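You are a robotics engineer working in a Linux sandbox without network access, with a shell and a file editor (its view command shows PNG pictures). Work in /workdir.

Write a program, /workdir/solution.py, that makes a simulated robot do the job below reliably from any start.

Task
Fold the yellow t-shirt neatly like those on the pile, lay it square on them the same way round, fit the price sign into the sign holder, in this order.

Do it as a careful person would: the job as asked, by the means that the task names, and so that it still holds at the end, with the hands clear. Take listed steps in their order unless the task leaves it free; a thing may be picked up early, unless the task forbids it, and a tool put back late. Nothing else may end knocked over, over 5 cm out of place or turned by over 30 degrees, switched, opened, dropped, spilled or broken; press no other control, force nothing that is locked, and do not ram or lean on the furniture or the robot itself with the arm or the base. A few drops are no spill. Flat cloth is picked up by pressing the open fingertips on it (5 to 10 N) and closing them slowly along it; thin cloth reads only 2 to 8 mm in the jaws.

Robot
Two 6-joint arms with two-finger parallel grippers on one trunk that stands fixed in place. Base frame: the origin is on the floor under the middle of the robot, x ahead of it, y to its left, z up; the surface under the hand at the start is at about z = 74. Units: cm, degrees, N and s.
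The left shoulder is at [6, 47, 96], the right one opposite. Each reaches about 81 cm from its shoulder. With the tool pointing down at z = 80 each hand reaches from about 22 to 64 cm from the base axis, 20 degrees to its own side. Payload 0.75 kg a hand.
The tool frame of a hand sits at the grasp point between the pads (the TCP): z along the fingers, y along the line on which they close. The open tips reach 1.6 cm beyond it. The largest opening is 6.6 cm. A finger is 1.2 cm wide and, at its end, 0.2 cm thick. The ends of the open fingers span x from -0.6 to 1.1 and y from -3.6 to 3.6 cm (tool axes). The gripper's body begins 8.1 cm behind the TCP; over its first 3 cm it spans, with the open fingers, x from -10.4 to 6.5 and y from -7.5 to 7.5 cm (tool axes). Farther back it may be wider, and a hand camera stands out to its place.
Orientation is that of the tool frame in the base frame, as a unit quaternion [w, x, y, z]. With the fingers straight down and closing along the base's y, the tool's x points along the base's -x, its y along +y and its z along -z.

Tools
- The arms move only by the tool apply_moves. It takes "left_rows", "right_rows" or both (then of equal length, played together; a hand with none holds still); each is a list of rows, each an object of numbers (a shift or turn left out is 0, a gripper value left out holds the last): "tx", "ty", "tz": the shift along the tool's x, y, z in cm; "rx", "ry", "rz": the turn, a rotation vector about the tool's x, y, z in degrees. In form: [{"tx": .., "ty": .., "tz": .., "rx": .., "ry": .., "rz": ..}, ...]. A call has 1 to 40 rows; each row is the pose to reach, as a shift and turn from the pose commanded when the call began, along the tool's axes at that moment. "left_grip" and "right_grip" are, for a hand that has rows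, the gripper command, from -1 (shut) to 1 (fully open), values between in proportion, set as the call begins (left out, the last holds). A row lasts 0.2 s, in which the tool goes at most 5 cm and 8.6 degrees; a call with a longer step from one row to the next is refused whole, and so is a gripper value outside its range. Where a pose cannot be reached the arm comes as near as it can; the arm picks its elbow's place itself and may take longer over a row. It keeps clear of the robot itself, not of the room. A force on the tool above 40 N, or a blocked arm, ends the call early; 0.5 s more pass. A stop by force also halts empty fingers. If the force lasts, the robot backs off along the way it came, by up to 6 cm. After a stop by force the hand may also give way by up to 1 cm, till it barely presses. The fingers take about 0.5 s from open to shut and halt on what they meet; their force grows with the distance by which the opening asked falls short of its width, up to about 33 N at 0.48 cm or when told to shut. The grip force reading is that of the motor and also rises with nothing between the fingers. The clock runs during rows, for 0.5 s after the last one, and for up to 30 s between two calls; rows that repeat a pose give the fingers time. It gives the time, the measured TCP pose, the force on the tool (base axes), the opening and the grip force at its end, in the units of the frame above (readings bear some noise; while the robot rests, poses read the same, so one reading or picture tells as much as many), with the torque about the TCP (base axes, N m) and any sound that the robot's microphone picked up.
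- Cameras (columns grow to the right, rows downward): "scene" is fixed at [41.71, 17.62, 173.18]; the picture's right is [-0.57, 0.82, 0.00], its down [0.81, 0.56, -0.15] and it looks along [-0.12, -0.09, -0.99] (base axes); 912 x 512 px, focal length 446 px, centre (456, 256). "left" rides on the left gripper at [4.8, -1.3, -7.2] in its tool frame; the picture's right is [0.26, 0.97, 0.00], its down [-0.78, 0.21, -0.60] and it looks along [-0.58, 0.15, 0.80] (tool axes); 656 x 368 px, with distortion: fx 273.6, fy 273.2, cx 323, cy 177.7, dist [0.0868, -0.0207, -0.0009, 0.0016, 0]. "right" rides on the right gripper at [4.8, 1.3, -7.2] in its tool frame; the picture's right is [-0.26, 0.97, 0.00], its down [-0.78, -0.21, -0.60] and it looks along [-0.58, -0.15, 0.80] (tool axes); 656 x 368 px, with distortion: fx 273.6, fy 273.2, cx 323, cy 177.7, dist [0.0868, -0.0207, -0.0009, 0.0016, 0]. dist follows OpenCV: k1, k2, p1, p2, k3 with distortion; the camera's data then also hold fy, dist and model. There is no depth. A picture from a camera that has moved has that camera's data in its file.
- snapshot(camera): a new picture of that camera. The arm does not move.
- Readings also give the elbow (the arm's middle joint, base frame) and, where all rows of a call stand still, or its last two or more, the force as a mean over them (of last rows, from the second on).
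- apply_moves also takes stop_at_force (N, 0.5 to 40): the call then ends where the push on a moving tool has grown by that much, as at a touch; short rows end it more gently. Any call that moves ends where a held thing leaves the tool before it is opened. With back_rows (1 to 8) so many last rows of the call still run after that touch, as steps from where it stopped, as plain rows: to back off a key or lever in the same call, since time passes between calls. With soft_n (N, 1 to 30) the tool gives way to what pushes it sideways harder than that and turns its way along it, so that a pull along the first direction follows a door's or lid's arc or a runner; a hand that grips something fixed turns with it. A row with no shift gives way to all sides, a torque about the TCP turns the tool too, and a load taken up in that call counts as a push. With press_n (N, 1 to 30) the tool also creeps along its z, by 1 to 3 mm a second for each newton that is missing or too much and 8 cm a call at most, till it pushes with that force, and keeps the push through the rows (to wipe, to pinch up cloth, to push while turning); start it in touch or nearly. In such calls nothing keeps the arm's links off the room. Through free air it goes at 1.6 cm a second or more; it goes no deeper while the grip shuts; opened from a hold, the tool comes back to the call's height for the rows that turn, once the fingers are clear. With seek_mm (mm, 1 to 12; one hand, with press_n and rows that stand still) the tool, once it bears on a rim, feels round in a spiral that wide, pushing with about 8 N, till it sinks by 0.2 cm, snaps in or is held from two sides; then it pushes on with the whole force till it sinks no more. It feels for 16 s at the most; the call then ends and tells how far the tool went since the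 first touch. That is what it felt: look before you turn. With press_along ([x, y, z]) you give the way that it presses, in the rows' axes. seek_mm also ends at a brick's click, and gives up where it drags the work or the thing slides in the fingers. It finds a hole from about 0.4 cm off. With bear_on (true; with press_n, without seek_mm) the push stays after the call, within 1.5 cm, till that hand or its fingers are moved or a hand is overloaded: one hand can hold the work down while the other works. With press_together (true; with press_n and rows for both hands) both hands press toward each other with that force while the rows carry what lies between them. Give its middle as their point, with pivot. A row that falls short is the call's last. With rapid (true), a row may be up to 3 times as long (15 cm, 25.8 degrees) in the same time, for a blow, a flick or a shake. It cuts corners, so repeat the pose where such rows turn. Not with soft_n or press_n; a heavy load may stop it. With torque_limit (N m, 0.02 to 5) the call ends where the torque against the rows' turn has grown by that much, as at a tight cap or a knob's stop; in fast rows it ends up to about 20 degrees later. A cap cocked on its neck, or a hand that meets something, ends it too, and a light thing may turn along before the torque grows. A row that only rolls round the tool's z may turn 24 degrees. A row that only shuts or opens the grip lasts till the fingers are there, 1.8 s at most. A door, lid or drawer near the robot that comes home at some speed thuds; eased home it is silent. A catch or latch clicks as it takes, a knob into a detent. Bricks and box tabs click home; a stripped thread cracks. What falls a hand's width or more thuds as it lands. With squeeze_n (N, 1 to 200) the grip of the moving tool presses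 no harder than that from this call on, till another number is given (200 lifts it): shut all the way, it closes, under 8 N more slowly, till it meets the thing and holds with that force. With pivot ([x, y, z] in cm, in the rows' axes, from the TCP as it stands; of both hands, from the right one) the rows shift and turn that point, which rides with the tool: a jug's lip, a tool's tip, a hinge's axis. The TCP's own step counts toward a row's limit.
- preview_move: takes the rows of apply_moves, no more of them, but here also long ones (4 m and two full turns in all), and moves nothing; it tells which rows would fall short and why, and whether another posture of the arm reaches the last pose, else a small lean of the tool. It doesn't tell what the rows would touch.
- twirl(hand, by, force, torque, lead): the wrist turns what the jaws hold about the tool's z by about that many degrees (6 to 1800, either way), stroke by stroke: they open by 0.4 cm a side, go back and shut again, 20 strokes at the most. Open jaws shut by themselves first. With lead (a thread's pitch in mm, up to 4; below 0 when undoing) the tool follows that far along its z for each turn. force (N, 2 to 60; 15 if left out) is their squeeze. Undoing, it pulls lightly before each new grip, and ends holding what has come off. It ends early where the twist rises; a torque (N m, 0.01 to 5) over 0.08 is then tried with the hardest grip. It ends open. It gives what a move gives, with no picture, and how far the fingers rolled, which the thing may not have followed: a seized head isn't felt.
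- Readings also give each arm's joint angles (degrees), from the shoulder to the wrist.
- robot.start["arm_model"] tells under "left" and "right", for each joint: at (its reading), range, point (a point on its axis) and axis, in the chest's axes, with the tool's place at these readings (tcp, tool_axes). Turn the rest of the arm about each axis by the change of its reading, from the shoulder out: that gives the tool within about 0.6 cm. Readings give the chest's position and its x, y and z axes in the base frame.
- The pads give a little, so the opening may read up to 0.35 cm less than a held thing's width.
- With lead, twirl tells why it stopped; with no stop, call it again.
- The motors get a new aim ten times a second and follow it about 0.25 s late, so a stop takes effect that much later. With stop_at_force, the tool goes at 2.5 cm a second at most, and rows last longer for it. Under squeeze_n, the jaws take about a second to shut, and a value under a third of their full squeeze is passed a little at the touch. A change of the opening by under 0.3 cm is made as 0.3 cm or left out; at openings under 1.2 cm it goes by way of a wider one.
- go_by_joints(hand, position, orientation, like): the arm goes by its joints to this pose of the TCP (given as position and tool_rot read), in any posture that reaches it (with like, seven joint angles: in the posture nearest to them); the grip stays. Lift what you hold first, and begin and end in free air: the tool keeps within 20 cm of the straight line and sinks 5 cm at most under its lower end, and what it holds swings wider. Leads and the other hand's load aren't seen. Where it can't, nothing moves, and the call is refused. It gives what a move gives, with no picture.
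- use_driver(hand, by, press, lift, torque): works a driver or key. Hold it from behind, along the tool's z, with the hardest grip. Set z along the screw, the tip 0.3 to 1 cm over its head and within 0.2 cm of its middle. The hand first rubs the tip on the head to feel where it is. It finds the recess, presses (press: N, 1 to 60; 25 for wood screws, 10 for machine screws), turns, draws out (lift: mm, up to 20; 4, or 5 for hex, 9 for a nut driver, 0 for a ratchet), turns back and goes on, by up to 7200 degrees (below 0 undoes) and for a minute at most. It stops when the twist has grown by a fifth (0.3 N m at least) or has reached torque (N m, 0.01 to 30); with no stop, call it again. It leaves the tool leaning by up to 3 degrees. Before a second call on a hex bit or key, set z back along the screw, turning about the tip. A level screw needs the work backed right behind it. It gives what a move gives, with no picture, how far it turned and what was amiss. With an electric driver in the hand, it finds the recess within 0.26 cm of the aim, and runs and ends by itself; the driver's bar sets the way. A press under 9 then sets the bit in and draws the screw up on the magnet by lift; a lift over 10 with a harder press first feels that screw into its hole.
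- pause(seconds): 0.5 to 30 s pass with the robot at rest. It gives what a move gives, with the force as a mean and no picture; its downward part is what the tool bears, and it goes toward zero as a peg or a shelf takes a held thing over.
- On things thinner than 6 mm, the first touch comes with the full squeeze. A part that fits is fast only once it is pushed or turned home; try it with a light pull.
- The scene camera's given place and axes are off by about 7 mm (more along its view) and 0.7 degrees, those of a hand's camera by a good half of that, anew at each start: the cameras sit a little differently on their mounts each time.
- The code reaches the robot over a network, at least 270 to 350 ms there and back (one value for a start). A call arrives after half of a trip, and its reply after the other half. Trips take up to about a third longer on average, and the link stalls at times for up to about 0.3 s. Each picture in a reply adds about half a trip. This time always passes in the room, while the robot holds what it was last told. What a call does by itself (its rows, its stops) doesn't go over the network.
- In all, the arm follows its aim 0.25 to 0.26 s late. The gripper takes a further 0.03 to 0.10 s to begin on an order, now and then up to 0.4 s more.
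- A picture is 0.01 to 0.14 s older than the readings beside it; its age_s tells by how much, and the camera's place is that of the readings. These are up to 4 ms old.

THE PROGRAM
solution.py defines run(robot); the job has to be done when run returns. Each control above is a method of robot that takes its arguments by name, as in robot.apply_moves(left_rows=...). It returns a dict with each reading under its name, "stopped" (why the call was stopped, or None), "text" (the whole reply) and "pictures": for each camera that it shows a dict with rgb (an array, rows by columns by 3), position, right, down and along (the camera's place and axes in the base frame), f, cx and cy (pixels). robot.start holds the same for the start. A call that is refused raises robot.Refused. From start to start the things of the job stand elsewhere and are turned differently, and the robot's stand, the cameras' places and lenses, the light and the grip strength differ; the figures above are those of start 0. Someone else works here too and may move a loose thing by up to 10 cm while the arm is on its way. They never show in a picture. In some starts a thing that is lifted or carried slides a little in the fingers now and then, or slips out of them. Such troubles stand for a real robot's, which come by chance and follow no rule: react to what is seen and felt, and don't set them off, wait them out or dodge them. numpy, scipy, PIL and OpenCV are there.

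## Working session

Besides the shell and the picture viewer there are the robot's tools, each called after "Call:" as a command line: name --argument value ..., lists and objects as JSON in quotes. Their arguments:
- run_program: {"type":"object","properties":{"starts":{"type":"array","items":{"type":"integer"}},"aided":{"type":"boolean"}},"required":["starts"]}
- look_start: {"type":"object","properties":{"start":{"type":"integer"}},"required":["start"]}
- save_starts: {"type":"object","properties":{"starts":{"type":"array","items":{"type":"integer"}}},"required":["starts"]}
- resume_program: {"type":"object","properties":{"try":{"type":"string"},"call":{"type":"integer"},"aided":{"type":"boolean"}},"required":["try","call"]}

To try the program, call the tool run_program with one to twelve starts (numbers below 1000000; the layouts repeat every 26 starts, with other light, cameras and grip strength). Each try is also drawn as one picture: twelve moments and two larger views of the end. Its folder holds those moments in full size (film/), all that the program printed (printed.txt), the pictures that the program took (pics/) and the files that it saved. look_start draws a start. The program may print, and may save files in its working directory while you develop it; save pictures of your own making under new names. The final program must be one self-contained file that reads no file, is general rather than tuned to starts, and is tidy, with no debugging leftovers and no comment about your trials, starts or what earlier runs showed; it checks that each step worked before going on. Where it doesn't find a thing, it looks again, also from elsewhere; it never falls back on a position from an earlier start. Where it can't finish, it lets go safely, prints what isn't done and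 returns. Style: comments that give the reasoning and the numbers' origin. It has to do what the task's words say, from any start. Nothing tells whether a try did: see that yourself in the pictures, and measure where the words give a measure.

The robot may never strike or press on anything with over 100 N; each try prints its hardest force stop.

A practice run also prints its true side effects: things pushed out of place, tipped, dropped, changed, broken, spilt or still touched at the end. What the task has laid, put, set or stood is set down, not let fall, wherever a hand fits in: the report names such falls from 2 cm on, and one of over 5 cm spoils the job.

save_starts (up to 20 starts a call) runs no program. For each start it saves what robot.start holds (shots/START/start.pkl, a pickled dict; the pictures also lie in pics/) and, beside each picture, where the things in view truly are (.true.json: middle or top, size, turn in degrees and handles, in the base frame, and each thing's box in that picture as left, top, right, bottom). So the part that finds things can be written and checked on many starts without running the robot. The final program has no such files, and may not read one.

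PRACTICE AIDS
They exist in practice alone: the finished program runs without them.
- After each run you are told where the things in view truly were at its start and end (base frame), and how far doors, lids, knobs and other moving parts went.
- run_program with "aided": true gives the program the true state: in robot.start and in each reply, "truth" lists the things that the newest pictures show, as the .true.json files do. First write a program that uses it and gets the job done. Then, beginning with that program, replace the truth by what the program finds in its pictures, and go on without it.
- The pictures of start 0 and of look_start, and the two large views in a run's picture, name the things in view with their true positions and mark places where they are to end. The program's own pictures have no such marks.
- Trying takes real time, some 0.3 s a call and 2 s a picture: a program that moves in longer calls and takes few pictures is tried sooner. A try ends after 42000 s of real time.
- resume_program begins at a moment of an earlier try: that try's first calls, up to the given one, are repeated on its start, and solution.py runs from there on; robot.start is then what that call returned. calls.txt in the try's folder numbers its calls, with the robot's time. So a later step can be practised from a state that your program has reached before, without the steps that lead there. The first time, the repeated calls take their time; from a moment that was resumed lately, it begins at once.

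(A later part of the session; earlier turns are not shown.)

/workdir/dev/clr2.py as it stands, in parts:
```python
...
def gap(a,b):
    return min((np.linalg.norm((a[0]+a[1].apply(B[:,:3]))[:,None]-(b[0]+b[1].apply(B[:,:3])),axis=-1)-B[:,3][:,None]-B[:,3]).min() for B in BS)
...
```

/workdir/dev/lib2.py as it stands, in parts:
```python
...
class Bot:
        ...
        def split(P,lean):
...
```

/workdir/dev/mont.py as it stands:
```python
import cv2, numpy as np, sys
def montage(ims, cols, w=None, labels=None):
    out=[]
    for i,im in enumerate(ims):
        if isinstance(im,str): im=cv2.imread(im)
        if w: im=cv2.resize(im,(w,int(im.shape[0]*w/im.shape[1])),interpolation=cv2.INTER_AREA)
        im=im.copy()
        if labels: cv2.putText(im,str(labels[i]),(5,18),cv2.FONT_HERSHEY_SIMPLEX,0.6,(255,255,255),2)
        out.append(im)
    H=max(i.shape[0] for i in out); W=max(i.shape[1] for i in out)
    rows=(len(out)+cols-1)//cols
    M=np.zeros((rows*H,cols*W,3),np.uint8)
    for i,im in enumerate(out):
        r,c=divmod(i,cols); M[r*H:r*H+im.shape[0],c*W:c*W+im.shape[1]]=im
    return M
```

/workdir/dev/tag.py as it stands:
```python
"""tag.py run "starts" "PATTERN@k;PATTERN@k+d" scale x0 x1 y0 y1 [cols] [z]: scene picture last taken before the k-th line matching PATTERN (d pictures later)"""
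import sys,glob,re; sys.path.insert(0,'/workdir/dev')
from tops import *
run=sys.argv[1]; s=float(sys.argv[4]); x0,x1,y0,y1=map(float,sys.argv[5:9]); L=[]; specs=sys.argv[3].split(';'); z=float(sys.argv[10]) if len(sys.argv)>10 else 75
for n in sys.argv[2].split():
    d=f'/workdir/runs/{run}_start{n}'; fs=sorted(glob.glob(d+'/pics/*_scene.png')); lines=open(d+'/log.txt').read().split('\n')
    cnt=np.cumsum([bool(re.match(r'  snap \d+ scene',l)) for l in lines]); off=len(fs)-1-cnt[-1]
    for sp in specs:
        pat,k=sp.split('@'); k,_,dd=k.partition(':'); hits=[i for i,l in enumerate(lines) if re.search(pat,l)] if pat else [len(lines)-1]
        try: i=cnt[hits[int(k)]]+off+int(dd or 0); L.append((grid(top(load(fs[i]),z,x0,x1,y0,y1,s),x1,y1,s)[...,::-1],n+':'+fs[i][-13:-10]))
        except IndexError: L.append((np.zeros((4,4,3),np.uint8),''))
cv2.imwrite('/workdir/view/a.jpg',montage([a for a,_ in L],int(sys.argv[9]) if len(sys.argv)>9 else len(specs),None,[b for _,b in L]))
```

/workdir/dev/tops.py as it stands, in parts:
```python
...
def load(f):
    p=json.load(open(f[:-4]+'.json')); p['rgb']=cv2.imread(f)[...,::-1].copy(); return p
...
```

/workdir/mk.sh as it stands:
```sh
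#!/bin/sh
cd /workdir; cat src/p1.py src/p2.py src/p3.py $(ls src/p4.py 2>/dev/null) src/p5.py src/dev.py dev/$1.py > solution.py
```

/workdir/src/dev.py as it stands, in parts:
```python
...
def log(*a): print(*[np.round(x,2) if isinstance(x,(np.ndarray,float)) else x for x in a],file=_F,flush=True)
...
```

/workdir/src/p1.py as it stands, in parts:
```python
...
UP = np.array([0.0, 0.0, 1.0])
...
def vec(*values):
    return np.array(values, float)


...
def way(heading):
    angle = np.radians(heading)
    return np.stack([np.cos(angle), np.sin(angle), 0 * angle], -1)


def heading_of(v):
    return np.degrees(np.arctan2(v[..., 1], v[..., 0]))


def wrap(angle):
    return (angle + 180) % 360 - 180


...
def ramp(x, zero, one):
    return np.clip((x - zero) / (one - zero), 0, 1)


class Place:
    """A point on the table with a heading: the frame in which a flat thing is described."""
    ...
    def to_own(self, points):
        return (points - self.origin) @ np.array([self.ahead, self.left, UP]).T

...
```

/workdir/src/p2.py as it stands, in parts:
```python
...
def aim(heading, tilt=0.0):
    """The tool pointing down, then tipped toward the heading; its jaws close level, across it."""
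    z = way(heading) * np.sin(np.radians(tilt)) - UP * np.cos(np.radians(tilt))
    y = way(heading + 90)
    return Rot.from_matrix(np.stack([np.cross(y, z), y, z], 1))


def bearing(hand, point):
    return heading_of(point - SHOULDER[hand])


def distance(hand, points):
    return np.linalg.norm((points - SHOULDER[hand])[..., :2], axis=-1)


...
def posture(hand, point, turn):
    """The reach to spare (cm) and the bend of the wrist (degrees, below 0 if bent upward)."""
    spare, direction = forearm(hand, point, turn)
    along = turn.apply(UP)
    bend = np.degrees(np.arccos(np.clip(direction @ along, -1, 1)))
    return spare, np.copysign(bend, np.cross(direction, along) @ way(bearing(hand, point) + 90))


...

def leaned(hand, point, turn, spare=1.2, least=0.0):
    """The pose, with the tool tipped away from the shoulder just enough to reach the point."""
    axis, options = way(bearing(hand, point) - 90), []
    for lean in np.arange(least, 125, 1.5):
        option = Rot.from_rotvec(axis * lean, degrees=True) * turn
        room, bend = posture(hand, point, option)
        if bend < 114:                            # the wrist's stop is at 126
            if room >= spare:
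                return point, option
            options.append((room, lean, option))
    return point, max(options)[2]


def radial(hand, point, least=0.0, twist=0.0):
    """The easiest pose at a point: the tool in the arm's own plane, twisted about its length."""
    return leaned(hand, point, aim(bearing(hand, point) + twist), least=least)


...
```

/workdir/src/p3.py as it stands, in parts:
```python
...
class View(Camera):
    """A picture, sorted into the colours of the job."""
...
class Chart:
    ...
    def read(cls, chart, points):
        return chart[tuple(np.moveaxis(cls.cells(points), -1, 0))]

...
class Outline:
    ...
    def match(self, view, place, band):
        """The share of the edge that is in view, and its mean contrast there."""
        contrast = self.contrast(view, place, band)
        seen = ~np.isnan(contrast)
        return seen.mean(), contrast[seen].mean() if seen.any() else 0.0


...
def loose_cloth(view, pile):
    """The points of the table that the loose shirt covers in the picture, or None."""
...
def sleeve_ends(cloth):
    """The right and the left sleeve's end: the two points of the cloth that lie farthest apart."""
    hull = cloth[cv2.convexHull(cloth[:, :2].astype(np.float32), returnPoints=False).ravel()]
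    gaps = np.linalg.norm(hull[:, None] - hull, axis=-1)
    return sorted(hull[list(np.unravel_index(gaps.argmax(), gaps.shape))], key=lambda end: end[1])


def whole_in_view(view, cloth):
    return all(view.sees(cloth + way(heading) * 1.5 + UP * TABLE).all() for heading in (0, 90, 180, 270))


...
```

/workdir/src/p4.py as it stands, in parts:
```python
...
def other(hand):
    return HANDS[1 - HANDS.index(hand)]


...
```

```bash
cd /workdir; cat dev/tops.py; cat dev/heaps.py; for n in 11 16 24 2 9 12 14 5 19 22 1 4; do echo == $n; grep -B1 -E "^HEAP" runs/028_start$n/log.txt | grep -v '^--' | sed -E "s/ +snap ([0-9]+) scene \('own', \[\[[^]]*\], \[[^]]*\], (\[[^]]*\]), (\[[^]]*\]).*/\1 \2 \3/" | paste - - | sed 's/  */ /g; s/ 0\. *\]/]/g' | cut -c1-200 | head -3; done
```

```text
"""tops.py runprefix "[idx]" scale [x0 x1 y0 y1] [cols]: rectified scene pictures of runs -> view/a.jpg (one column per run)"""
import sys,glob,json,re; sys.path.insert(0,'/workdir/dev')
from mont import *; from geo import *
def load(f):
    p=json.load(open(f[:-4]+'.json')); p['rgb']=cv2.imread(f)[...,::-1].copy(); return p
if __name__=='__main__':
    sel=eval(sys.argv[2]); s=float(sys.argv[3]); x0,x1,y0,y1=map(float,sys.argv[4:8]) if len(sys.argv)>7 else (18,72,-8,62)
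    L=[]
    for r in sorted(glob.glob(f'/workdir/runs/{sys.argv[1]}*')):
        fs=sorted(glob.glob(r+'/pics/*_scene.png'))
        for i in sel:
            if -len(fs)<=i<len(fs): L.append((grid(top(load(fs[i]),75,x0,x1,y0,y1,s),x1,y1,s)[...,::-1],r.split('_')[-1][5:]+':%d'%i))
            else: L.append((np.zeros((4,4,3),np.uint8),''))
    n=int(sys.argv[8]) if len(sys.argv)>8 else max(1,int(1750/((y1-y0)*s))//len(sel))*len(sel)
    cv2.imwrite('/workdir/view/a.jpg',montage([a for a,_ in L],min(n,len(L)),None,[b for _,b in L]))
import sys,re; sys.path.insert(0,'/workdir/dev')
from tops import *
L=[]
for r in sorted(glob.glob('/workdir/runs/01[1346]_*')):
    S=[eval(l.split('SHIRT')[1].split('neck')[0]) for l in open(r+'/log.txt') if 'SHIRT' in l]
    fs=sorted(glob.glob(r+'/pics/*_scene.png'))
    if len(S)<2 or len(fs)<2: continue
    for k in ([0,1] if len(L)<6 else [1]):
        o=np.array(S[k]); c=(o[2]+o[3])/2; s=6; x1=c[0]+20; y1=c[1]+18
        im=top(load(fs[k]),74.5,x1-32,x1,y1-36,y1,s)[...,::-1].copy()
        for i,p in enumerate(o): cv2.circle(im,(int((y1-p[1])*s),int((x1-p[0])*s)),3,[(255,0,0),(255,0,0),(0,0,255),(255,0,255)][i],-1)
        L.append((im,r[-11:].replace('start','')+':%d'%k))
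cv2.imwrite('/workdir/view/a.jpg',montage([a for a,_ in L[:32]],8,None,[b for _,b in L]))
== 11
[22 park t=44.0 w=65] l [ 31.7 62.4 109.6] e[-0.1 -0.2 -0.4] F[-2 -2 -2] o6.6 g0.1 q[95 -3 96 0] 	HEAP 326.06 [52.94 33.23] [63.2 28.99] [44.41 39.66] -9.0 17.51 [41. 13.]
32 [36.8, 13.6, 74.1] [45.7, 36.3, 74.1]	HEAP 347.5 [42.53 24.75] [37.98 13.17] [45.79 36.17] 4.27 6.89 [41. 13.]
== 16
18 [64.6, 25.2, 74.1] [49.5, 39.1, 74.1]	HEAP 297.12 [56.92 33.68] [64.82 25.92] [48.23 38.89] -9.0 17.45 [36. 14.]
28 [37.6, 13.2, 74.1] [41.0, 35.9, 74.1]	HEAP 334.06 [39.34 25.4] [37.67 13.49] [40.25 36.31] 2.9 5.16 [36. 14.]
== 24
18 [53.4, 26.1, 74.1] [46.0, 45.3, 74.1]	HEAP 283.12 [50.05 36.99] [53.44 26.39] [45.58 45.71] -9.0 8.99 [36. 14.]
28 [38.1, 13.3, 74.1] [42.0, 41.9, 74.1]	HEAP 462.81 [41.31 27.4] [38.41 13.74] [41.27 41.06] 1.35 1.1 [36. 14.]
== 2
18 [60.0, 5.0, 74.1] [47.2, 21.2, 74.1]	HEAP 313.62 [54.84 15.] [60.32 5.18] [47.37 21.53] -6.59 9.69 [36. 13.]
28 [38.7, 11.2, 74.1] [36.7, 32.5, 74.1]	HEAP 310.69 [38.06 23.18] [39.29 11.99] [36.31 33.07] 4.68 9.55 [36. 13.]
39 [38.7, 11.2, 74.1] [36.7, 32.5, 74.1]	HEAP 311.44 [38.05 23.17] [39.29 11.99] [36.31 33.07] 4.68 13.0 [36. 13.]
== 9
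[23 park t=44.5 w=57] l [ 32.3 62.3 109.2] e[ 0.5 0.1 -0.8] F[3 1 2] o6.58 g0.0 q[94 -1 96 0] 	HEAP 337.75 [62.82 33.93] [72.51 29.1] [54.81 41.25] -9.0 19.71 [41. 13.]
33 [34.6, 14.0, 74.1] [46.7, 35.7, 74.1]	HEAP 366.5 [41.26 25.68] [35.68 14.34] [47. 36.54] 2.43 8.6 [41. 13.]
44 [34.6, 14.0, 74.1] [46.7, 35.7, 74.1]	HEAP 366.38 [41.25 25.68] [35.68 14.34] [47. 36.54] 2.43 9.9 [41. 13.]
== 12
[22 park t=42.1 w=56] l [ 32.6 61.8 109.3] e[ 0.4 0.2 -0.7] F[4 2 2] o6.61 g0.1 q[94 3 96 0] 	HEAP 337.44 [58.32 27.8] [67.59 21.95] [50.95 35.6] -9.0 8.26 [37. 14.]
32 [31.6, 15.4, 74.1] [42.5, 35.2, 74.1]	HEAP 336.94 [38.14 26.19] [32.64 15.61] [42.32 36.26] 4.37 10.12 [37. 14.]
53 [31.6, 15.4, 74.1] [42.5, 35.2, 74.1]	HEAP 336.88 [38.14 26.18] [32.64 15.61] [42.32 36.26] 4.37 6.26 [37. 14.]
== 14
19 [53.0, 18.7, 74.1] [50.0, 39.1, 74.1]	HEAP 284.12 [52.27 30.58] [53.71 19.22] [49.67 40.09] -9.0 11.47 [40. 13.]
29 [54.2, 15.8, 74.1] [44.0, 37.8, 74.1]	HEAP 473.19 [46.56 27.4] [54.57 16.59] [43.49 38.54] -9.0 7.53 [40. 13.]
39 [45.9, 13.4, 74.1] [42.0, 37.5, 74.1]	HEAP 451.0 [41.31 27.12] [46.43 14.22] [41.21 38.35] -0.95 5.76 [40. 13.]
== 5
22 [62.2, 31.6, 74.1] [45.6, 43.8, 74.1]	HEAP 295.06 [53.7 39.57] [62.24 32.32] [45.09 43.55] -9.0 13.94 [40. 13.]
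32 [47.1, 14.0, 74.1] [44.4, 36.7, 74.1]	HEAP 327.56 [43.43 25.9] [39.55 16.22] [43.81 37.09] 0.84 -1.63 [40. 13.]
42 [47.5, 14.1, 74.2] [44.6, 36.5, 74.1]	HEAP 342.38 [43.7 24.77] [38.85 14.46] [43.99 36.11] 2.73 -1.63 [40. 13.]
== 19
18 [64.7, 6.5, 74.1] [55.3, 24.9, 74.1]	HEAP 302.38 [60.68 17.75] [64.8 7.33] [55.03 25.81] -9.0 6.19 [41. 13.]
28 [43.6, 11.1, 74.1] [43.3, 32.6, 74.1]	HEAP 319.5 [43.68 23.48] [44.12 11.99] [42.2 33.56] 2.18 9.06 [41. 13.]
39 [43.6, 11.1, 74.1] [43.3, 32.6, 74.1]	HEAP 319.81 [43.66 23.48] [44.12 11.99] [42.2 33.56] -1.51 9.87 [41. 13.]
== 22
18 [63.1, 22.8, 74.1] [59.7, 43.2, 74.1]	HEAP 284.88 [62.96 34.65] [64.43 23.47] [59.97 43.85] -9.0 18.39 [41. 13.]
28 [40.7, 12.0, 74.1] [46.1, 36.0, 74.1]	HEAP 437.69 [46.34 24.89] [42.01 12.48] [46.13 36.33] 2.89 5.45 [41. 13.]
39 [40.7, 12.0, 74.1] [46.1, 36.0, 74.1]	HEAP 437.62 [46.35 24.89] [42.01 12.48] [46.13 36.33] 2.89 5.68 [41. 13.]
== 1
18 [54.7, 11.1, 74.1] [52.5, 31.6, 74.1]	HEAP 289.81 [55.93 22.62] [56.04 11.23] [53.06 32.07] -8.05 2.09 [42. 11.]
28 [42.6, 10.2, 74.1] [46.1, 32.1, 74.1]	HEAP 326.19 [46.47 22.26] [44.19 10.74] [46.97 32.57] 1.95 4.7 [42. 11.]
== 4
18 [64.9, 32.3, 74.1] [52.8, 49.1, 74.1]	HEAP 303.62 [59.35 43.2] [64.62 33.22] [52.54 49.97] -9.0 24.82 [39. 16.]
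28 [41.8, 15.1, 74.1] [45.2, 41.5, 74.1]	HEAP 386.38 [43.05 28.98] [41.92 16.24] [44.75 41.56] -1.55 8.99 [39. 16.]
38 [42.5, 15.3, 74.1] [44.9, 41.7, 74.1]	HEAP 425.31 [42.46 29.49] [42.85 16.75] [44.6 42.06] -2.46 9.44 [39. 16.]
```

```bash
cd /workdir; python3 dev/tag.py 028 "11 16 24 2 9 12 14 5 19 22 1 4" "^HEAP@0;^HEAP@1" 5 24 70 4 62 6
```

```text
(no output)
```

View /workdir/view/a.jpg

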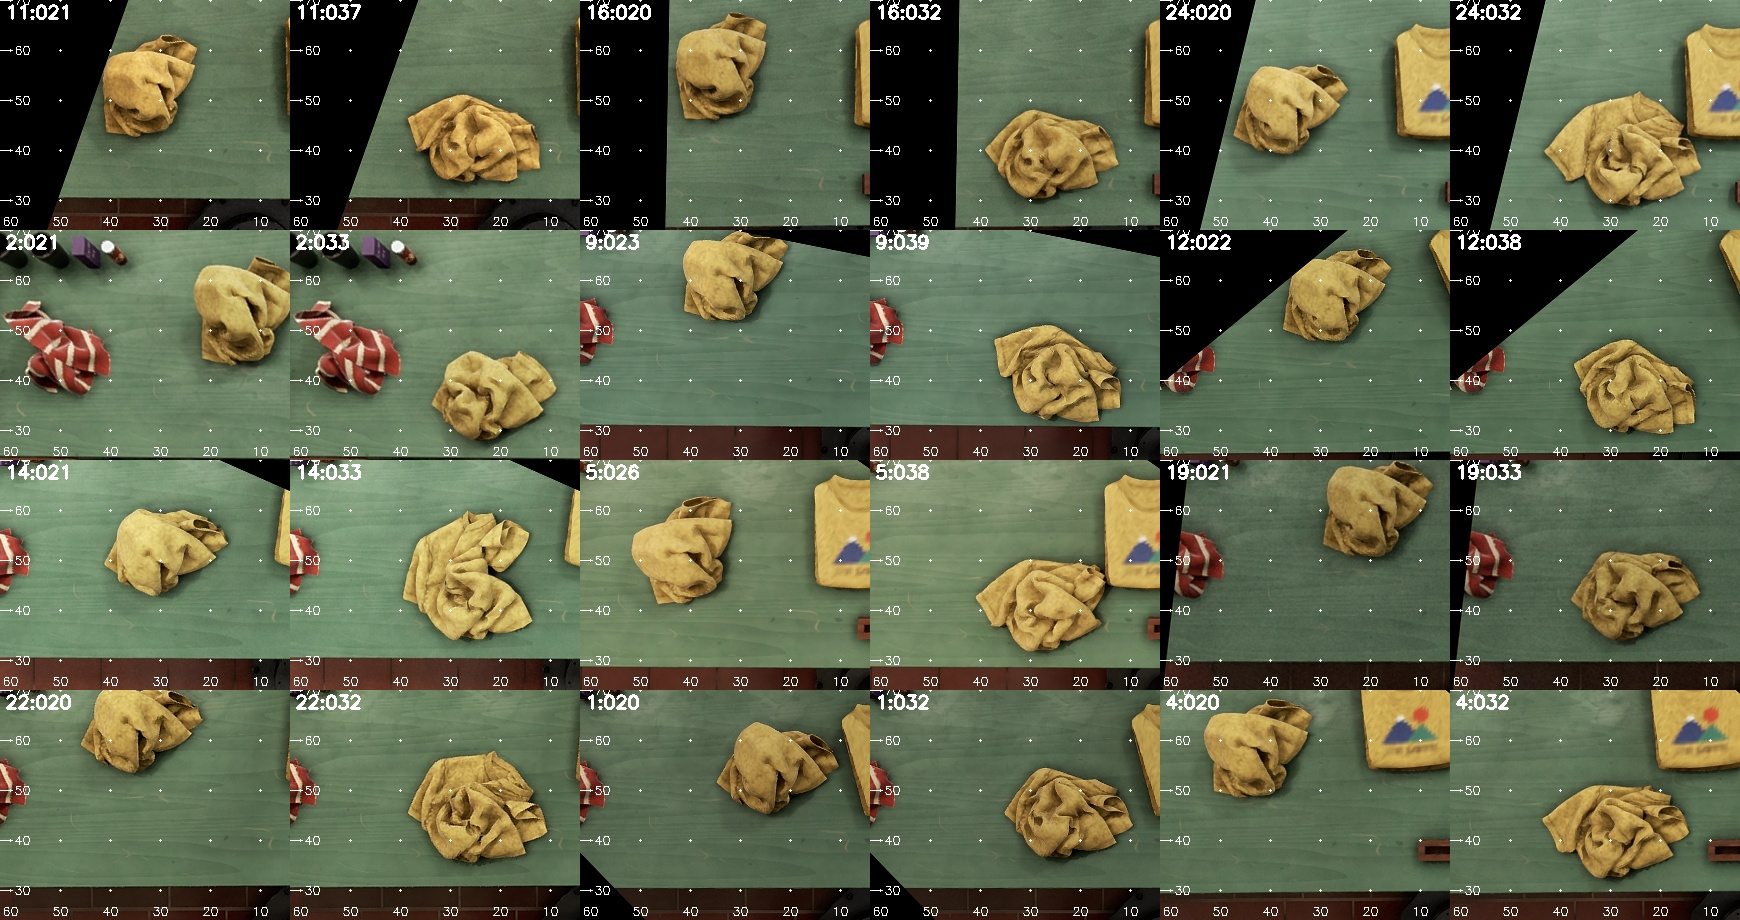

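```bash
cd /workdir; cat dev/v4.py | head -30; cat dev/pt2.py; ls shots; sed -n 1,40p dev/v17.py
```

```text
import sys,glob,pickle; sys.path.insert(0,'/workdir/dev')
from tops import load,montage
for f in ('p1','p2','p3'): exec(open(f'/workdir/src/{f}.py').read())
np.set_printoptions(precision=2,suppress=True,linewidth=200)
def axes(M,q):
    P=np.array(M['point'])+vec(0,0,96); A=np.array(M['axis'],float)
    for i in range(7):
        R=Rot.from_rotvec(A[i]*(q[i]-M['at'][i]),degrees=True); P[i+1:]=P[i]+R.apply(P[i+1:]-P[i]) if i<6 else P[i+1:]; A[i+1:]=R.apply(A[i+1:]) if i<6 else A[i+1:]
    k=[0,1,3,4,5,6]; return P[k],A[k]
def pose(s,h):
    w,x,y,z=s[h+'_tool_rot']; return np.array(s[h+'_position']),Rot.from_quat([x,y,z,w])
def data(n):
    S=pickle.load(open(f'/workdir/runs/022_start{n}/snaps.pkl','rb')); M=pickle.load(open(f'/workdir/shots/{n}/start.pkl','rb'))['arm_model']; return S,M
if __name__=='__main__':
  for n in (4,12,18,0,9,2):
    S,M=data(n)
    for h in HANDS:
        D=[s for s in S if s['camera']==h and .8<s[h+'_opening']<1.5 and 'price sign' in s['truth']]
        if len(D)<8: print(n,h,len(D)); continue
        print(n,h,len(D),[tuple(np.round(pose(s,h)[1].inv().apply(vec(*s['truth']['price sign'][0]['centre'])-pose(s,h)[0]),1).tolist()) for s in D][:12])
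from v4 import *; exec(open('/workdir/src/p4.py').read()); from plantest import room as old; import time
Place.__repr__=lambda s:'(%3.0f %3.0f h%3.0f)'%(s.origin[0],s.origin[1],s.heading)
def room(n):
    o=old(n%26); r=Room.__new__(Room); r.holder=Place(o.holder,90); r.sign=Place(o.sign,100); r.pile=Place(o.pile,o.pu); hx,hy=o.holder[:2]
    P=Chart.POINTS; r.edge=hx-8.3; v=View(load(f'/workdir/shots/{n}/pics/000_scene.png')); r.unseen=~v.sees(P+UP*TABLE); r.off_table=(P[...,0]<r.edge)|(P[...,1]<hy-18)
    r.gaps=np.minimum(Place(vec(hx+13,hy+70,0),0).outside(P,20,20),np.hypot(P[...,0]-hx-41.5,P[...,1]-hy+11.5)-3).clip(0); return r
if __name__=='__main__':
  for n in eval(sys.argv[1]):
    t=time.time(); r=room(n)
    c,far,g=r.plan(); r2=r.with_things(sign=r.sign_aside()); c2,far2,g2=r2.plan(); print('%5.1f %5.1f'%(c,c2),end=' ')
    if c2<c-4: c,far,g,r=c2,far2,g2,r2; print('S',end='')
    else: print(' ',end='')
    if far is None: print(n,'NONE'); continue
    q=r.with_things(pile=g); f=q.flat_place(); d=q.doubled_place(far)
    print('%2d %s %-5s shift %3.0f %3.0f %3.0f | F %5.1f %s | D %5.1f %s | T %s a%2.0f %.0fs'%(n,r.pile,far,*(g.origin-r.pile.origin)[:2],g.heading-r.pile.heading,*f,*d,q.heap_place()[:2],abs(bearing(far,g(6,-9.3))-g.heading),time.time()-t),flush=True)
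0
1
10
11
12
13
14
15
16
17
18
19
2
20
21
22
23
24
25
26
27
28
29
3
30
31
32
33
34
35
36
37
38
39
4
40
41
42
43
44
45
5
6
7
8
9
from v4 import *; from lay import things
exec(open('/workdir/src/p4.py').read())
Place.__repr__=lambda s:'(%3.0f %3.0f h%3.0f)'%(s.origin[0],s.origin[1],s.heading)
for n in range(46):
    T=things(n); t=[t for t in T if t['name']=='yellow t-shirt']
    if not t: print(n,'no truth'); continue
    t=t[0]; o=np.array(t['own_corners']); c=np.array(t['centre'])
    v=View(load(f'/workdir/shots/{n}/pics/000_scene.png'))
    ring=c+np.array([way(a)*12 for a in range(0,360,30)])
    print(n,c[:2],'chord %.0f'%heading_of(o[2]-o[3]),'len %.1f'%np.linalg.norm(o[2]-o[3]),'seen %.2f'%v.sees(ring).mean(),end=' | ' if n%2==0 else '\n')
```

```bash
cd /workdir/dev; cat > v20.py <<'E'
from v4 import *; from lay import things
exec(open('/workdir/src/p4.py').read())
import re
# parked pictures with truth of the heap, initial and after slides
for d in sorted(glob.glob('/workdir/runs/028_*')):
    S=[s for s in pickle.load(open(d+'/snaps.pkl','rb')) if s['camera']=='scene']; fs=sorted(glob.glob(d+'/pics/*_scene.png'))[-len(S):]
    lines=open(d+'/log.txt').read().split('\n'); cnt=np.cumsum([bool(re.match(r'  snap \d+ scene',l)) for l in lines])
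    cal=[l for l in lines if l.startswith('CAL')][0]; v=[np.array(x.split(),float) for x in re.findall(r'\[([^]]*)\]',cal)]
    for k in [i for i,l in enumerate(lines) if l.startswith('HEAP')][:2]:
        s=S[cnt[k]-1]; view=View(load(fs[cnt[k]-1]),v[0],Rot.from_rotvec(v[1],degrees=True))
        if 'yellow t-shirt' not in s['truth']: continue
        o=np.array(s['truth']['yellow t-shirt'][0]['own_corners'])*vec(1,1,0); p=[x for x in re.findall(r'\(([^)]*)\)',[l for l in lines if l.startswith('SURVEY')][0])][2].replace('h','').split()
        cloth=loose_cloth(view,Place(vec(*map(float,p[:2])),float(p[2]))); 
        if not whole_in_view(view,cloth): print('cut'); continue
        r,l=sleeve_ends(cloth); c=cloth.mean(0); ax=heading_of(c-l)
        ok=[a for a in range(-90,91,5) if np.linalg.norm(cloth[(cloth@way(ax+a)).argmax()]-o[2])<2.6]
        print(d[-7:],'axis %.0f true chord %.0f'%(ax,heading_of(o[2]-o[3])),'err r %.1f l %.1f'%(np.linalg.norm(r-o[2]),np.linalg.norm(l-o[3])),'tip extreme for',ok[:1],ok[-1:],'bearing of tip %.0f dist %.1f'%(wrap(heading_of(o[2]-c)-ax),np.linalg.norm(o[2]-c)), 'hem', Place(c,ax).to_own(o[:2])[:,:2].ravel().round())
E
python3 v20.py
```

```text
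_start1 axis -75 true chord -84 err r 2.1 l 2.7 tip extreme for [-60] [10] bearing of tip -21 dist 11.6 hem [-4. -9. -1. -2.]
_start1 axis -94 true chord -99 err r 1.7 l 2.9 tip extreme for [-40] [20] bearing of tip -14 dist 12.7 hem [-4. -9. -1. -3.]
cut
start11 axis -106 true chord -111 err r 2.0 l 2.1 tip extreme for [-45] [15] bearing of tip -11 dist 12.5 hem [-4. -8. -0. -1.]
cut
start12 axis -113 true chord -119 err r 1.2 l 3.1 tip extreme for [-40] [20] bearing of tip -8 dist 12.6 hem [-4. -7.  0. -2.]
start14 axis -75 true chord -82 err r 1.4 l 3.2 tip extreme for [-50] [30] bearing of tip -11 dist 11.9 hem [-3. -7. -1. -1.]
start14 axis -73 true chord -65 err r 1.2 l 3.1 tip extreme for [-15] [25] bearing of tip 16 dist 13.9 hem [-5. -9.  1. -5.]
start16 axis -32 true chord -43 err r 1.4 l 3.2 tip extreme for [-55] [10] bearing of tip -16 dist 11.5 hem [-4. -7. -1. -1.]
start16 axis -95 true chord -99 err r 1.2 l 2.6 tip extreme for [-40] [15] bearing of tip -3 dist 12.3 hem [-4. -7. -0.  0.]
start19 axis -56 true chord -63 err r 0.9 l 3.1 tip extreme for [-50] [10] bearing of tip -14 dist 12.0 hem [-3. -8. -1. -1.]
start19 axis -82 true chord -89 err r 0.9 l 3.4 tip extreme for [-50] [10] bearing of tip -8 dist 12.4 hem [-5. -7. -0. -1.]
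_start2 axis -43 true chord -52 err r 1.6 l 2.4 tip extreme for [-55] [-5] bearing of tip -20 dist 11.2 hem [-5. -8. -2. -2.]
_start2 axis -80 true chord -85 err r 1.1 l 2.8 tip extreme for [-40] [15] bearing of tip -7 dist 12.0 hem [-5. -7.  0. -2.]
start22 axis -73 true chord -81 err r 1.8 l 2.8 tip extreme for [-60] [5] bearing of tip -16 dist 11.9 hem [-4. -8. -1. -1.]
start22 axis -91 true chord -103 err r 1.4 l 2.5 tip extreme for [-45] [10] bearing of tip -23 dist 14.1 hem [-5. -9.  0. -5.]
start24 axis -64 true chord -69 err r 1.3 l 2.8 tip extreme for [-50] [15] bearing of tip -9 dist 11.4 hem [-4. -7. -1. -0.]
start24 axis -91 true chord -98 err r 1.1 l 1.4 tip extreme for [-35] [15] bearing of tip -12 dist 14.5 hem [-3. -9.  2. -4.]
_start4 axis -47 true chord -54 err r 0.7 l 3.1 tip extreme for [-55] [0] bearing of tip -16 dist 12.2 hem [-3. -8. -0. -2.]
_start4 axis -98 true chord -97 err r 0.4 l 2.3 tip extreme for [-25] [25] bearing of tip 2 dist 13.9 hem [-2. -8.  2. -3.]
_start5 axis -26 true chord -36 err r 1.3 l 2.5 tip extreme for [-55] [25] bearing of tip -17 dist 11.6 hem [-4. -7. -1. -1.]
_start5 axis -94 true chord -83 err r 7.9 l 2.6 tip extreme for [] [] bearing of tip 21 dist 12.5 hem [-2. -8.  2. -1.]
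cut
_start9 axis -118 true chord -119 err r 1.1 l 3.1 tip extreme for [-25] [20] bearing of tip -2 dist 13.4 hem [-3. -8.  1. -3.]
```

```bash
cd /workdir; python3 - <<'E'
import re
s=open('src/p2.py').read()
old=s[s.index('def leaned('):s.index('def radial(')]
new='''def leaned(hand, point, turn, spare=1.2, wish=0.0):
    """The pose, with the tool tipped away from the shoulder enough to reach the point, and on
    to the lean wished for as long as the wrist stays bent: a straight one may roll the forearm over."""
    axis, options = way(bearing(hand, point) - 90), []
    for lean in np.arange(0, 125, 1.5):
        option = Rot.from_rotvec(axis * lean, degrees=True) * turn
        room, bend = posture(hand, point, option)
        if bend < 114:                            # the wrist's stop is at 126
            if room >= spare and (lean >= wish or bend < 16):
                return point, option
            options.append((room, lean, option))
    return point, max(options)[2]


'''
s=s.replace(old,new)
s=s.replace('''def radial(hand, point, least=0.0, twist=0.0):''','''def radial(hand, point, tilt=0.0, twist=0.0):''').replace('aim(bearing(hand, point) + twist), least=least)','aim(bearing(hand, point) + twist), wish=tilt)')
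open('src/p2.py','w').write(s)
E
cd dev; cat > clr3.py <<'E'
from clr2 import *
CASES={'left':[(50,4,4),(57,8,4),(57,7,-4),(58,9,0),(58,7,-3),(56,6,2),(50,2,22)],'right':[(57,-2,14),(53,-10,-12),(54,-4,0),(49,-8,6),(54,0,13),(58,-4,2),(56,-5,6),(59,-7,-22),(58,-1,12),(56,-3,20)]}
PATH=[(-5,117),(-1,108.7),(5,103),(11.3,97.5),(2,90),(-9.5,83.3)]; sp=13.8
def pose(h,p,t,tw): return radial(h,p+UP*2*ramp(distance(h,p),50,78),t,tw)
if __name__=='__main__':
  for far in CASES:
    res=[]
    Ps=[Place(vec(*c[:2]),c[2]) for c in CASES[far]]
    N={tw:[[pose(other(far),P(-8.9,l,z),70,tw) for l,z in PATH] for P in Ps] for tw in range(-90,91,30)}
    F={(t,tw):[[pose(far,P(-8.9+sp,l,z),t,tw) for l,z in PATH] for P in Ps] for t in (15,45) for tw in range(-90,91,30)}
    for tw,A in N.items():
        for k,B in F.items():
            g=np.array([[gap(a,b) for a,b in zip(x,y)] for x,y in zip(A,B)]); res.append((g.min(1).mean(),tw,k,g.min(1),g.min(0)))
    res.sort(key=lambda r:-r[0]); print(far)
    for r in res[:12]+[r for r in res if r[1]==0 and r[2]==(15,0)]: print('  %.1f'%r[0],*r[1:3],np.round(r[3],1),np.round(r[4],1))
E
python3 clr3.py
```

```text
left
  3.4 60 (15, 30) [3.3 3.4 2.4 2.7 2.5 3.4 5.8] [2.4 2.5 3.6 4.9 5.1 3.1]
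  3.4 -90 (15, 30) [4.2 3.4 2.4 2.7 2.5 3.4 4.9] [2.4 2.5 3.6 4.9 5.1 3.9]
  3.4 90 (15, 30) [4.2 3.4 2.4 2.7 2.5 3.4 4.9] [2.4 2.5 3.6 4.9 5.1 3.9]
  3.1 30 (15, 30) [4.4 3.4 2.4 2.7 2.5 3.4 2.9] [2.4 2.5 3.6 4.9 5.1 2.9]
  3.0 60 (45, 30) [3.2 2.7 2.2 2.2 2.2 2.8 5.8] [2.4 2.5 2.9 2.2 3.5 3.1]
  3.0 60 (45, 90) [3.9 2.6 2.  2.2 1.7 2.5 6. ] [1.7 4.  3.7 2.6 4.3 3.8]
  3.0 -90 (45, 90) [4.1 2.6 2.  2.2 1.7 2.5 5.8] [1.7 4.  3.7 2.6 4.3 4. ]
  3.0 90 (45, 90) [4.1 2.6 2.  2.2 1.7 2.5 5.8] [1.7 4.  3.7 2.6 4.3 4. ]
  3.0 -90 (15, 90) [4.1 2.6 2.  2.2 1.7 2.5 5.8] [1.7 4.  4.2 4.9 5.  4. ]
  3.0 90 (15, 90) [4.1 2.6 2.  2.2 1.7 2.5 5.8] [1.7 4.  4.2 4.9 5.7 4. ]
  3.0 -90 (45, 30) [3.7 2.7 2.2 2.2 2.2 2.8 4.9] [2.4 2.5 2.9 2.2 3.5 3.9]
  3.0 90 (45, 30) [3.7 2.7 2.2 2.2 2.2 2.8 4.9] [2.4 2.5 2.9 2.2 3.5 3.9]
  1.4 0 (15, 0) [0.3 1.8 1.4 1.5 1.  1.8 2. ] [1.  3.6 4.7 5.2 3.3 0.3]
right
  2.8 -90 (15, -90) [0.6 5.9 4.2 4.2 2.  2.8 3.  4.9 0.4 0.3] [0.3 1.6 2.5 1.5 2.6 4. ]
  2.8 -60 (15, -90) [0.6 5.9 4.2 4.2 2.  2.8 3.  4.9 0.4 0.3] [0.3 1.6 2.5 1.5 2.4 4. ]
  2.8 -30 (15, -90) [0.6 5.9 4.2 4.2 2.  2.8 3.  4.9 0.4 0.3] [0.3 1.6 2.5 1.5 2.3 3.8]
  2.8 90 (15, -90) [0.6 5.9 4.2 3.5 2.  2.8 3.  4.9 0.4 0.3] [0.3 1.6 2.5 1.5 1.9 2.7]
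  2.7 -90 (45, -90) [0.6 5.3 4.2 3.9 2.  2.8 3.  4.9 0.4 0.3] [0.3 1.6 2.5 1.5 2.4 1.6]
  2.7 -60 (45, -90) [0.6 5.3 4.2 3.9 2.  2.8 3.  4.9 0.4 0.3] [0.3 1.6 2.5 1.5 2.4 1.6]
  2.7 -30 (45, -90) [0.6 5.3 4.2 3.9 2.  2.8 3.  4.9 0.4 0.3] [0.3 1.6 2.5 1.5 2.3 1.6]
  2.7 90 (45, -90) [0.6 5.3 4.2 3.2 2.  2.8 3.  4.9 0.4 0.3] [0.3 1.6 2.5 1.5 2.  1.6]
  2.6 -90 (15, 0) [0.6 5.6 3.6 4.3 2.  2.1 2.8 4.3 0.4 0.3] [0.3 2.1 1.8 0.6 2.6 4.5]
  2.5 0 (15, -90) [0.6 4.9 3.4 3.1 2.  2.8 3.  4.9 0.4 0.3] [0.3 1.6 2.5 1.5 1.  3. ]
  2.5 -30 (15, 0) [0.6 5.2 3.6 3.7 2.  2.1 2.8 4.3 0.4 0.3] [0.3 2.1 1.8 0.6 1.2 2.9]
  2.5 -60 (15, 0) [0.6 5.6 3.6 3.4 1.9 2.1 2.8 4.3 0.4 0.3] [0.3 2.1 1.8 0.6 1.6 3.5]
  2.0 0 (15, 0) [0.6 3.9 2.3 2.  1.8 2.1 2.5 4.3 0.4 0.3] [0.3 2.1 1.8 0.6 1.  3. ]
```

```bash
cd /workdir/dev; cat > dbl.py <<'E'
"""dbl.py run: truth of the flat and doubled shirt in the found frames"""
from v4 import *; import re
def P(t): t=t.replace('h','').split(); return Place(vec(*map(float,t[:2])),float(t[2]))
for d in sorted(glob.glob(f'/workdir/runs/{sys.argv[1]}_*')):
    L=open(d+'/log.txt').read().split('\n'); own=None; out=[]
    for l in L:
        m=re.match(r"  snap \d+ scene \('own', (\[\[.*?\]\]), (\[.*?\])",l)
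        if m: own=np.array(eval(m[1])+[eval(m[2])])
        if re.match(r'(FLAT|DOUBLED) \(',l) and own is not None and not any(o.startswith(l[:4]) for o in out):
            g,f=[P(t) for t in re.findall(r'\(([^)]*)\)',l)[:2]]; o=f.to_own(own)[:,:2].round(1)
            out.append(f"{l[:4]} off {g.to_own(f.origin)[:2].round(1)} {f.heading-g.heading:.0f} hem {o[0]} {o[1]} neck {o[4]}"+(' len '+l.split(')')[2].split()[0] if l[0]=='D' else ''))
    print(d.split('start')[1],' | '.join(out))
E
python3 dbl.py 028; cd ..; python3 dev/tag.py 028 "24 9 12 19 22 1" "^FLAT \(@0;^DOUBLED \(@0" 5 22 78 -8 56 4
```

```text
1 FLAT off [2.8 6. ] -4 hem [-0.  13.3] [ -0.1 -17.2] neck [22.8 -1.6] | DOUB off [1.5 1.4] -3 hem [21.3 13.8] [ 17.  -14.7] neck [18.7  0.3] len 20.07
11 FLAT off [0.3 2.6] -2 hem [-0.1 13.7] [ -0.2 -15.2] neck [23.7 -1.7]
12 FLAT off [-1.5  0.4] -1 hem [ 0.7 13.6] [  0.8 -15.4] neck [31.4 -2.5] | DOUB off [1.  0.2] -1 hem [20.  14.9] [ 14.5 -11.9] neck [21.  -0.4] len 22.46
14 FLAT off [5.1 3.6] 5 hem [28.5 21.2] [8.  2.3] neck [  1.8 -10.9]
16 FLAT off [ 13.3 -10.4] 33 hem [ 2.9 13.9] [  1.2 -11.7] neck [19.6  0.2]
19 FLAT off [-0.2  3.7] -7 hem [ 1.1 15.6] [  1.  -15.1] neck [27.  -1.4] | DOUB off [0.4 1.5] -2 hem [19.8 16. ] [ 20.7 -14.8] neck [22.1 -0.7] len 22.81
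2 FLAT off [ 9.4 -7.5] 19 hem [ 0.6 14.4] [  0.7 -13.8] neck [22.1 -0.7]
22 FLAT off [2.3 5.1] -8 hem [ 0.7 13.1] [  0.2 -15.7] neck [22.5 -0.7] | DOUB off [0.5 0.9] -2 hem [19.7 15.3] [ 19.  -14.3] neck [20.6 -0.9] len 22.34
24 FLAT off [-0.3  2.7] -4 hem [ 0.9 15. ] [  0.6 -15. ] neck [23.7 -0.3] | DOUB off [0.5 1.2] 1 hem [20.2 14.9] [ 19.3 -14.8] neck [21.5 -0.6] len 22.45
4 
5 FLAT off [2.3 4.9] -11 hem [16.8 -4. ] [ 32.3 -15.6] neck [ 4.3 10.1]
9 FLAT off [-0.   1.7] -1 hem [ 0.8 13.1] [  0.3 -15.3] neck [34.  -1.9] | DOUB off [1.1 1.3] -2 hem [19.1 15.8] [ 16.5 -14.3] neck [21.  -1.1] len 22.48
```

View /workdir/view/a.jpg

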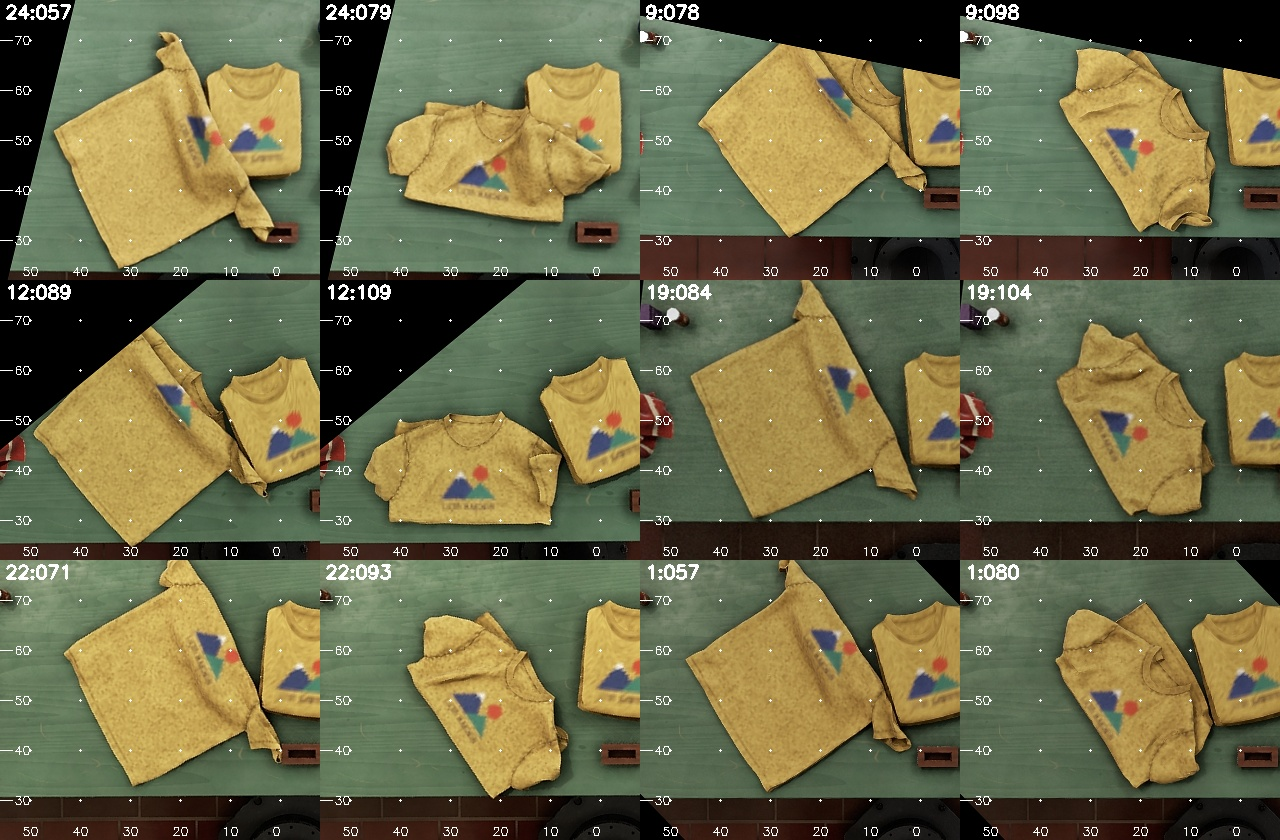

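```bash
cd /workdir; for n in 24 9 12 19 22 1 11; do echo "== $n $(grep -E '^FLAT \(' runs/028_start$n/log.txt | head -1| cut -c1-150)"; done; awk '/^FLAT PLAN/{f=1} f' runs/028_start1/log.txt | grep -v park | head -22 | cut -c1-230; python3 dev/tag.py 028 "1 22 11" "^FLAT \(@0" 9 26 76 -2 52 3
```

```text
== 24 FLAT (37.1 37.8 h-60.0) (39.3 39.4 h-64.4) 1.0 0.74581736 [25.75  2.08 26.1   3.51]
== 9 FLAT (40.6 35.6 h-50.0) (41.9 36.7 h-51.0) 1.0 0.69421905 [25.13  1.34 26.19  3.26]
== 12 FLAT (36.6 39.6 h-50.0) (36.0 41.0 h-50.6) 0.72 0.8706679 [25.1   1.47 26.2   3.14]
== 19 FLAT (41.1 35.8 h-60.0) (44.2 37.8 h-66.6) 1.0 0.67815936 [26.32  2.05 27.38  3.73]
== 22 FLAT (40.8 35.8 h-55.0) (46.3 36.8 h-63.5) 1.0 0.711361 [25.72  1.56 26.84  3.24]
== 1 FLAT (39.8 37.8 h-55.0) (46.3 38.9 h-59.0) 1.0 0.7358746 [25.06  2.25 26.3   3.98]
== 11 FLAT (40.8 36.8 h-55.0) (43.1 38.1 h-57.5) 0.77 0.759422 None
FLAT PLAN (39.8 37.8 h-55.0)
[39 carry t=89.4 w=957] r [ 21.4  24.7 115.4] e[ 0.3 -0.4 -1.2] F[-2 -8 -3] o0.36 g5.0 q[41 -3 20  2] | l [ 58.2  50.4 114.5] e[-0.  -0.3 -0.7] F[-4 -1 -1] o0.29 g33.2 q[36 -1 98  0] 
[40 carry t=94.2 w=1031] l [74.5 26.8 80.8] e[-0.4  0.2 -0.7] F[1 1 1] o0.29 g33.1 q[40 -1 36  0] | r [38.3  1.4 80.7] e[0.5 0.  0.1] F[2 2 1] o0.36 g4.5 q[70 -1 49  0] 
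[41 release t=95.5 w=1045] l [74.5 26.8 80.8] e[-0.4  0.1 -0.7] F[2 0 2] o3.98 g0.0 q[40 -1 36  0] | r [38.2  1.2 80.4] e[ 0.4 -0.1 -0.2] F[1 1 2] o3.96 g0.0 q[70 -1 49  0] 
[42 release t=96.9 w=1049] l [74.2 27.  86.3] e[-0.7  0.3 -4.3] F[ 0  0 -1] o3.98 g0.0 q[38 -1 44  0] | r [37.8  0.5 86.8] e[ 0.  -0.8 -2.8] F[-1  0 -2] o3.96 g0.1 q[66 -1 60  0] 
  snap 46 scene ('own', [[57.7, 45.8, 74.2], [31.5, 30.1, 75.1], [41.5, 1.6, 74.9], [76.9, 25.5, 75.3]], [56.7, 18.5, 74.2], 77.5)
FLAT (39.8 37.8 h-55.0) (46.3 38.9 h-59.0) 1.0 0.7358746 [25.06  2.25 26.3   3.98]
[47 hover t=109.9 w=1060] l [69.2 27.6 91.9] e[-0.4  0.3 -1.1] F[-7  3  0] o3.98 g0.0 q[36 -1 65  0] | r [45.3 12.8 91.7] e[ 0.  -0.5 -1.3] F[-5 -7 -1] o3.96 g0.1 q[40  0 42  0] 
  snap 48 scene ('own', [[57.7, 45.8, 74.2], [31.5, 30.1, 75.1], [41.5, 1.6, 74.9], [76.9, 25.5, 75.3]], [56.7, 18.5, 74.2], 77.5) ([57.2, -1.8], 14.0) ([57.1, -0.9], 12.0)
DISTURBED 0.0
[49 pinch t=113.0 w=1064] l [68.6 27.2 77.7] e[-0.3  0.2 -0.8] F[-1  0  1] o3.48 g0.0 q[ 42 -27  55  56] | r [44.2 12.  77. ] e[-0.2 -0.6 -1.2] F[-2 -5  1] o3.46 g0.1 q[ 51 -37  25  48] 
[50 pinch t=114.4 w=1079] l [68.9 27.1 75.8] e[-0.3  0.4 -0.6] F[-8  3  5] o3.48 g0.1 q[ 39 -27  55  56] | r [44.7 12.9 76. ] e[ 0.1 -0.2 -0.1] F[-3 -7  7] o3.43 g0.0 q[ 46 -37  25  48] 
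[51 pinch t=116.3 w=1103] l [69.2 26.9 75.8] e[-0.1  0.2 -0.6] F[-2  0  4] o3.48 g0.1 q[ 38 -27  54  56] 
[52 pinch t=117.5 w=1119] l [69.2 26.8 75.7] e[ 0.1 -0.1 -0.1] F[-8  3  7] o0.26 g32.4 q[ 37 -27  55  56] 
[53 pinch t=119.6 w=1144] r [44.7 13.  76. ] e[ 0.2 -0.1 -0.1] F[-1 -5  7] o3.43 g0.0 q[ 46 -37  25  48] 
[54 pinch t=120.9 w=1163] r [44.6 13.1 75.9] e[-0.1  0.1 -0. ] F[-2 -3  8] o0.19 g33.3 q[ 46 -37  25  48] 
DOUBLED PLAN (44.2 29.4 h-55.0)
[55 carry t=124.0 w=1189] l [ 72.6  22.3 102. ] e[-0.1  0.2 -4.5] F[ 0  0 -2] o0.24 g33.1 q[39  0 44 40] | r [ 48.7   8.5 101.8] e[ 0.3  0.4 -4.6] F[-1 -1 -2] o0.19 g32.9 q[36  0 51  0] 
[56 carry t=126.3 w=1202] l [ 70.8  15.2 102.2] e[-0.3  0.1 -1.4] F[-7  4 -1] o0.24 g32.8 q[38 -1 40 50] | r [48.1 -0.2 99.4] e[ 0.1  0.4 -3.6] F[5 7 0] o0.19 g33.2 q[38  0 74  0] 
[57 carry t=130.6 w=1246] l [56.7 35.6 76.8] e[-0.2 -0.1 -0.9] F[ 3 -1  2] o0.24 g33.7 q[72 -1 61 37] | r [33.7 19.7 78.2] e[ 0.2 -0.3 -0.9] F[1 1 0] o0.19 g33.1 q[46 -1 21  0] 
[58 release t=131.8 w=1260] l [56.7 35.6 76.6] e[-0.2 -0.1 -1. ] F[1 0 1] o3.55 g0.0 q[72 -1 60 37] | r [33.6 19.7 78. ] e[ 0.1 -0.3 -1.1] F[ 0 -1  2] o3.5 g0.1 q[47 -1 20  1] 
[59 release t=133.2 w=1272] l [56.1 35.8 83.7] e[-0.8  0.1 -3. ] F[ 0  0 -1] o3.55 g0.1 q[70 -1 72 37] | r [33.2 19.2 83.3] e[-0.3 -0.8 -4.8] F[ 0  0 -2] o3.5 g0.1 q[48 -1 29  1] 
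```

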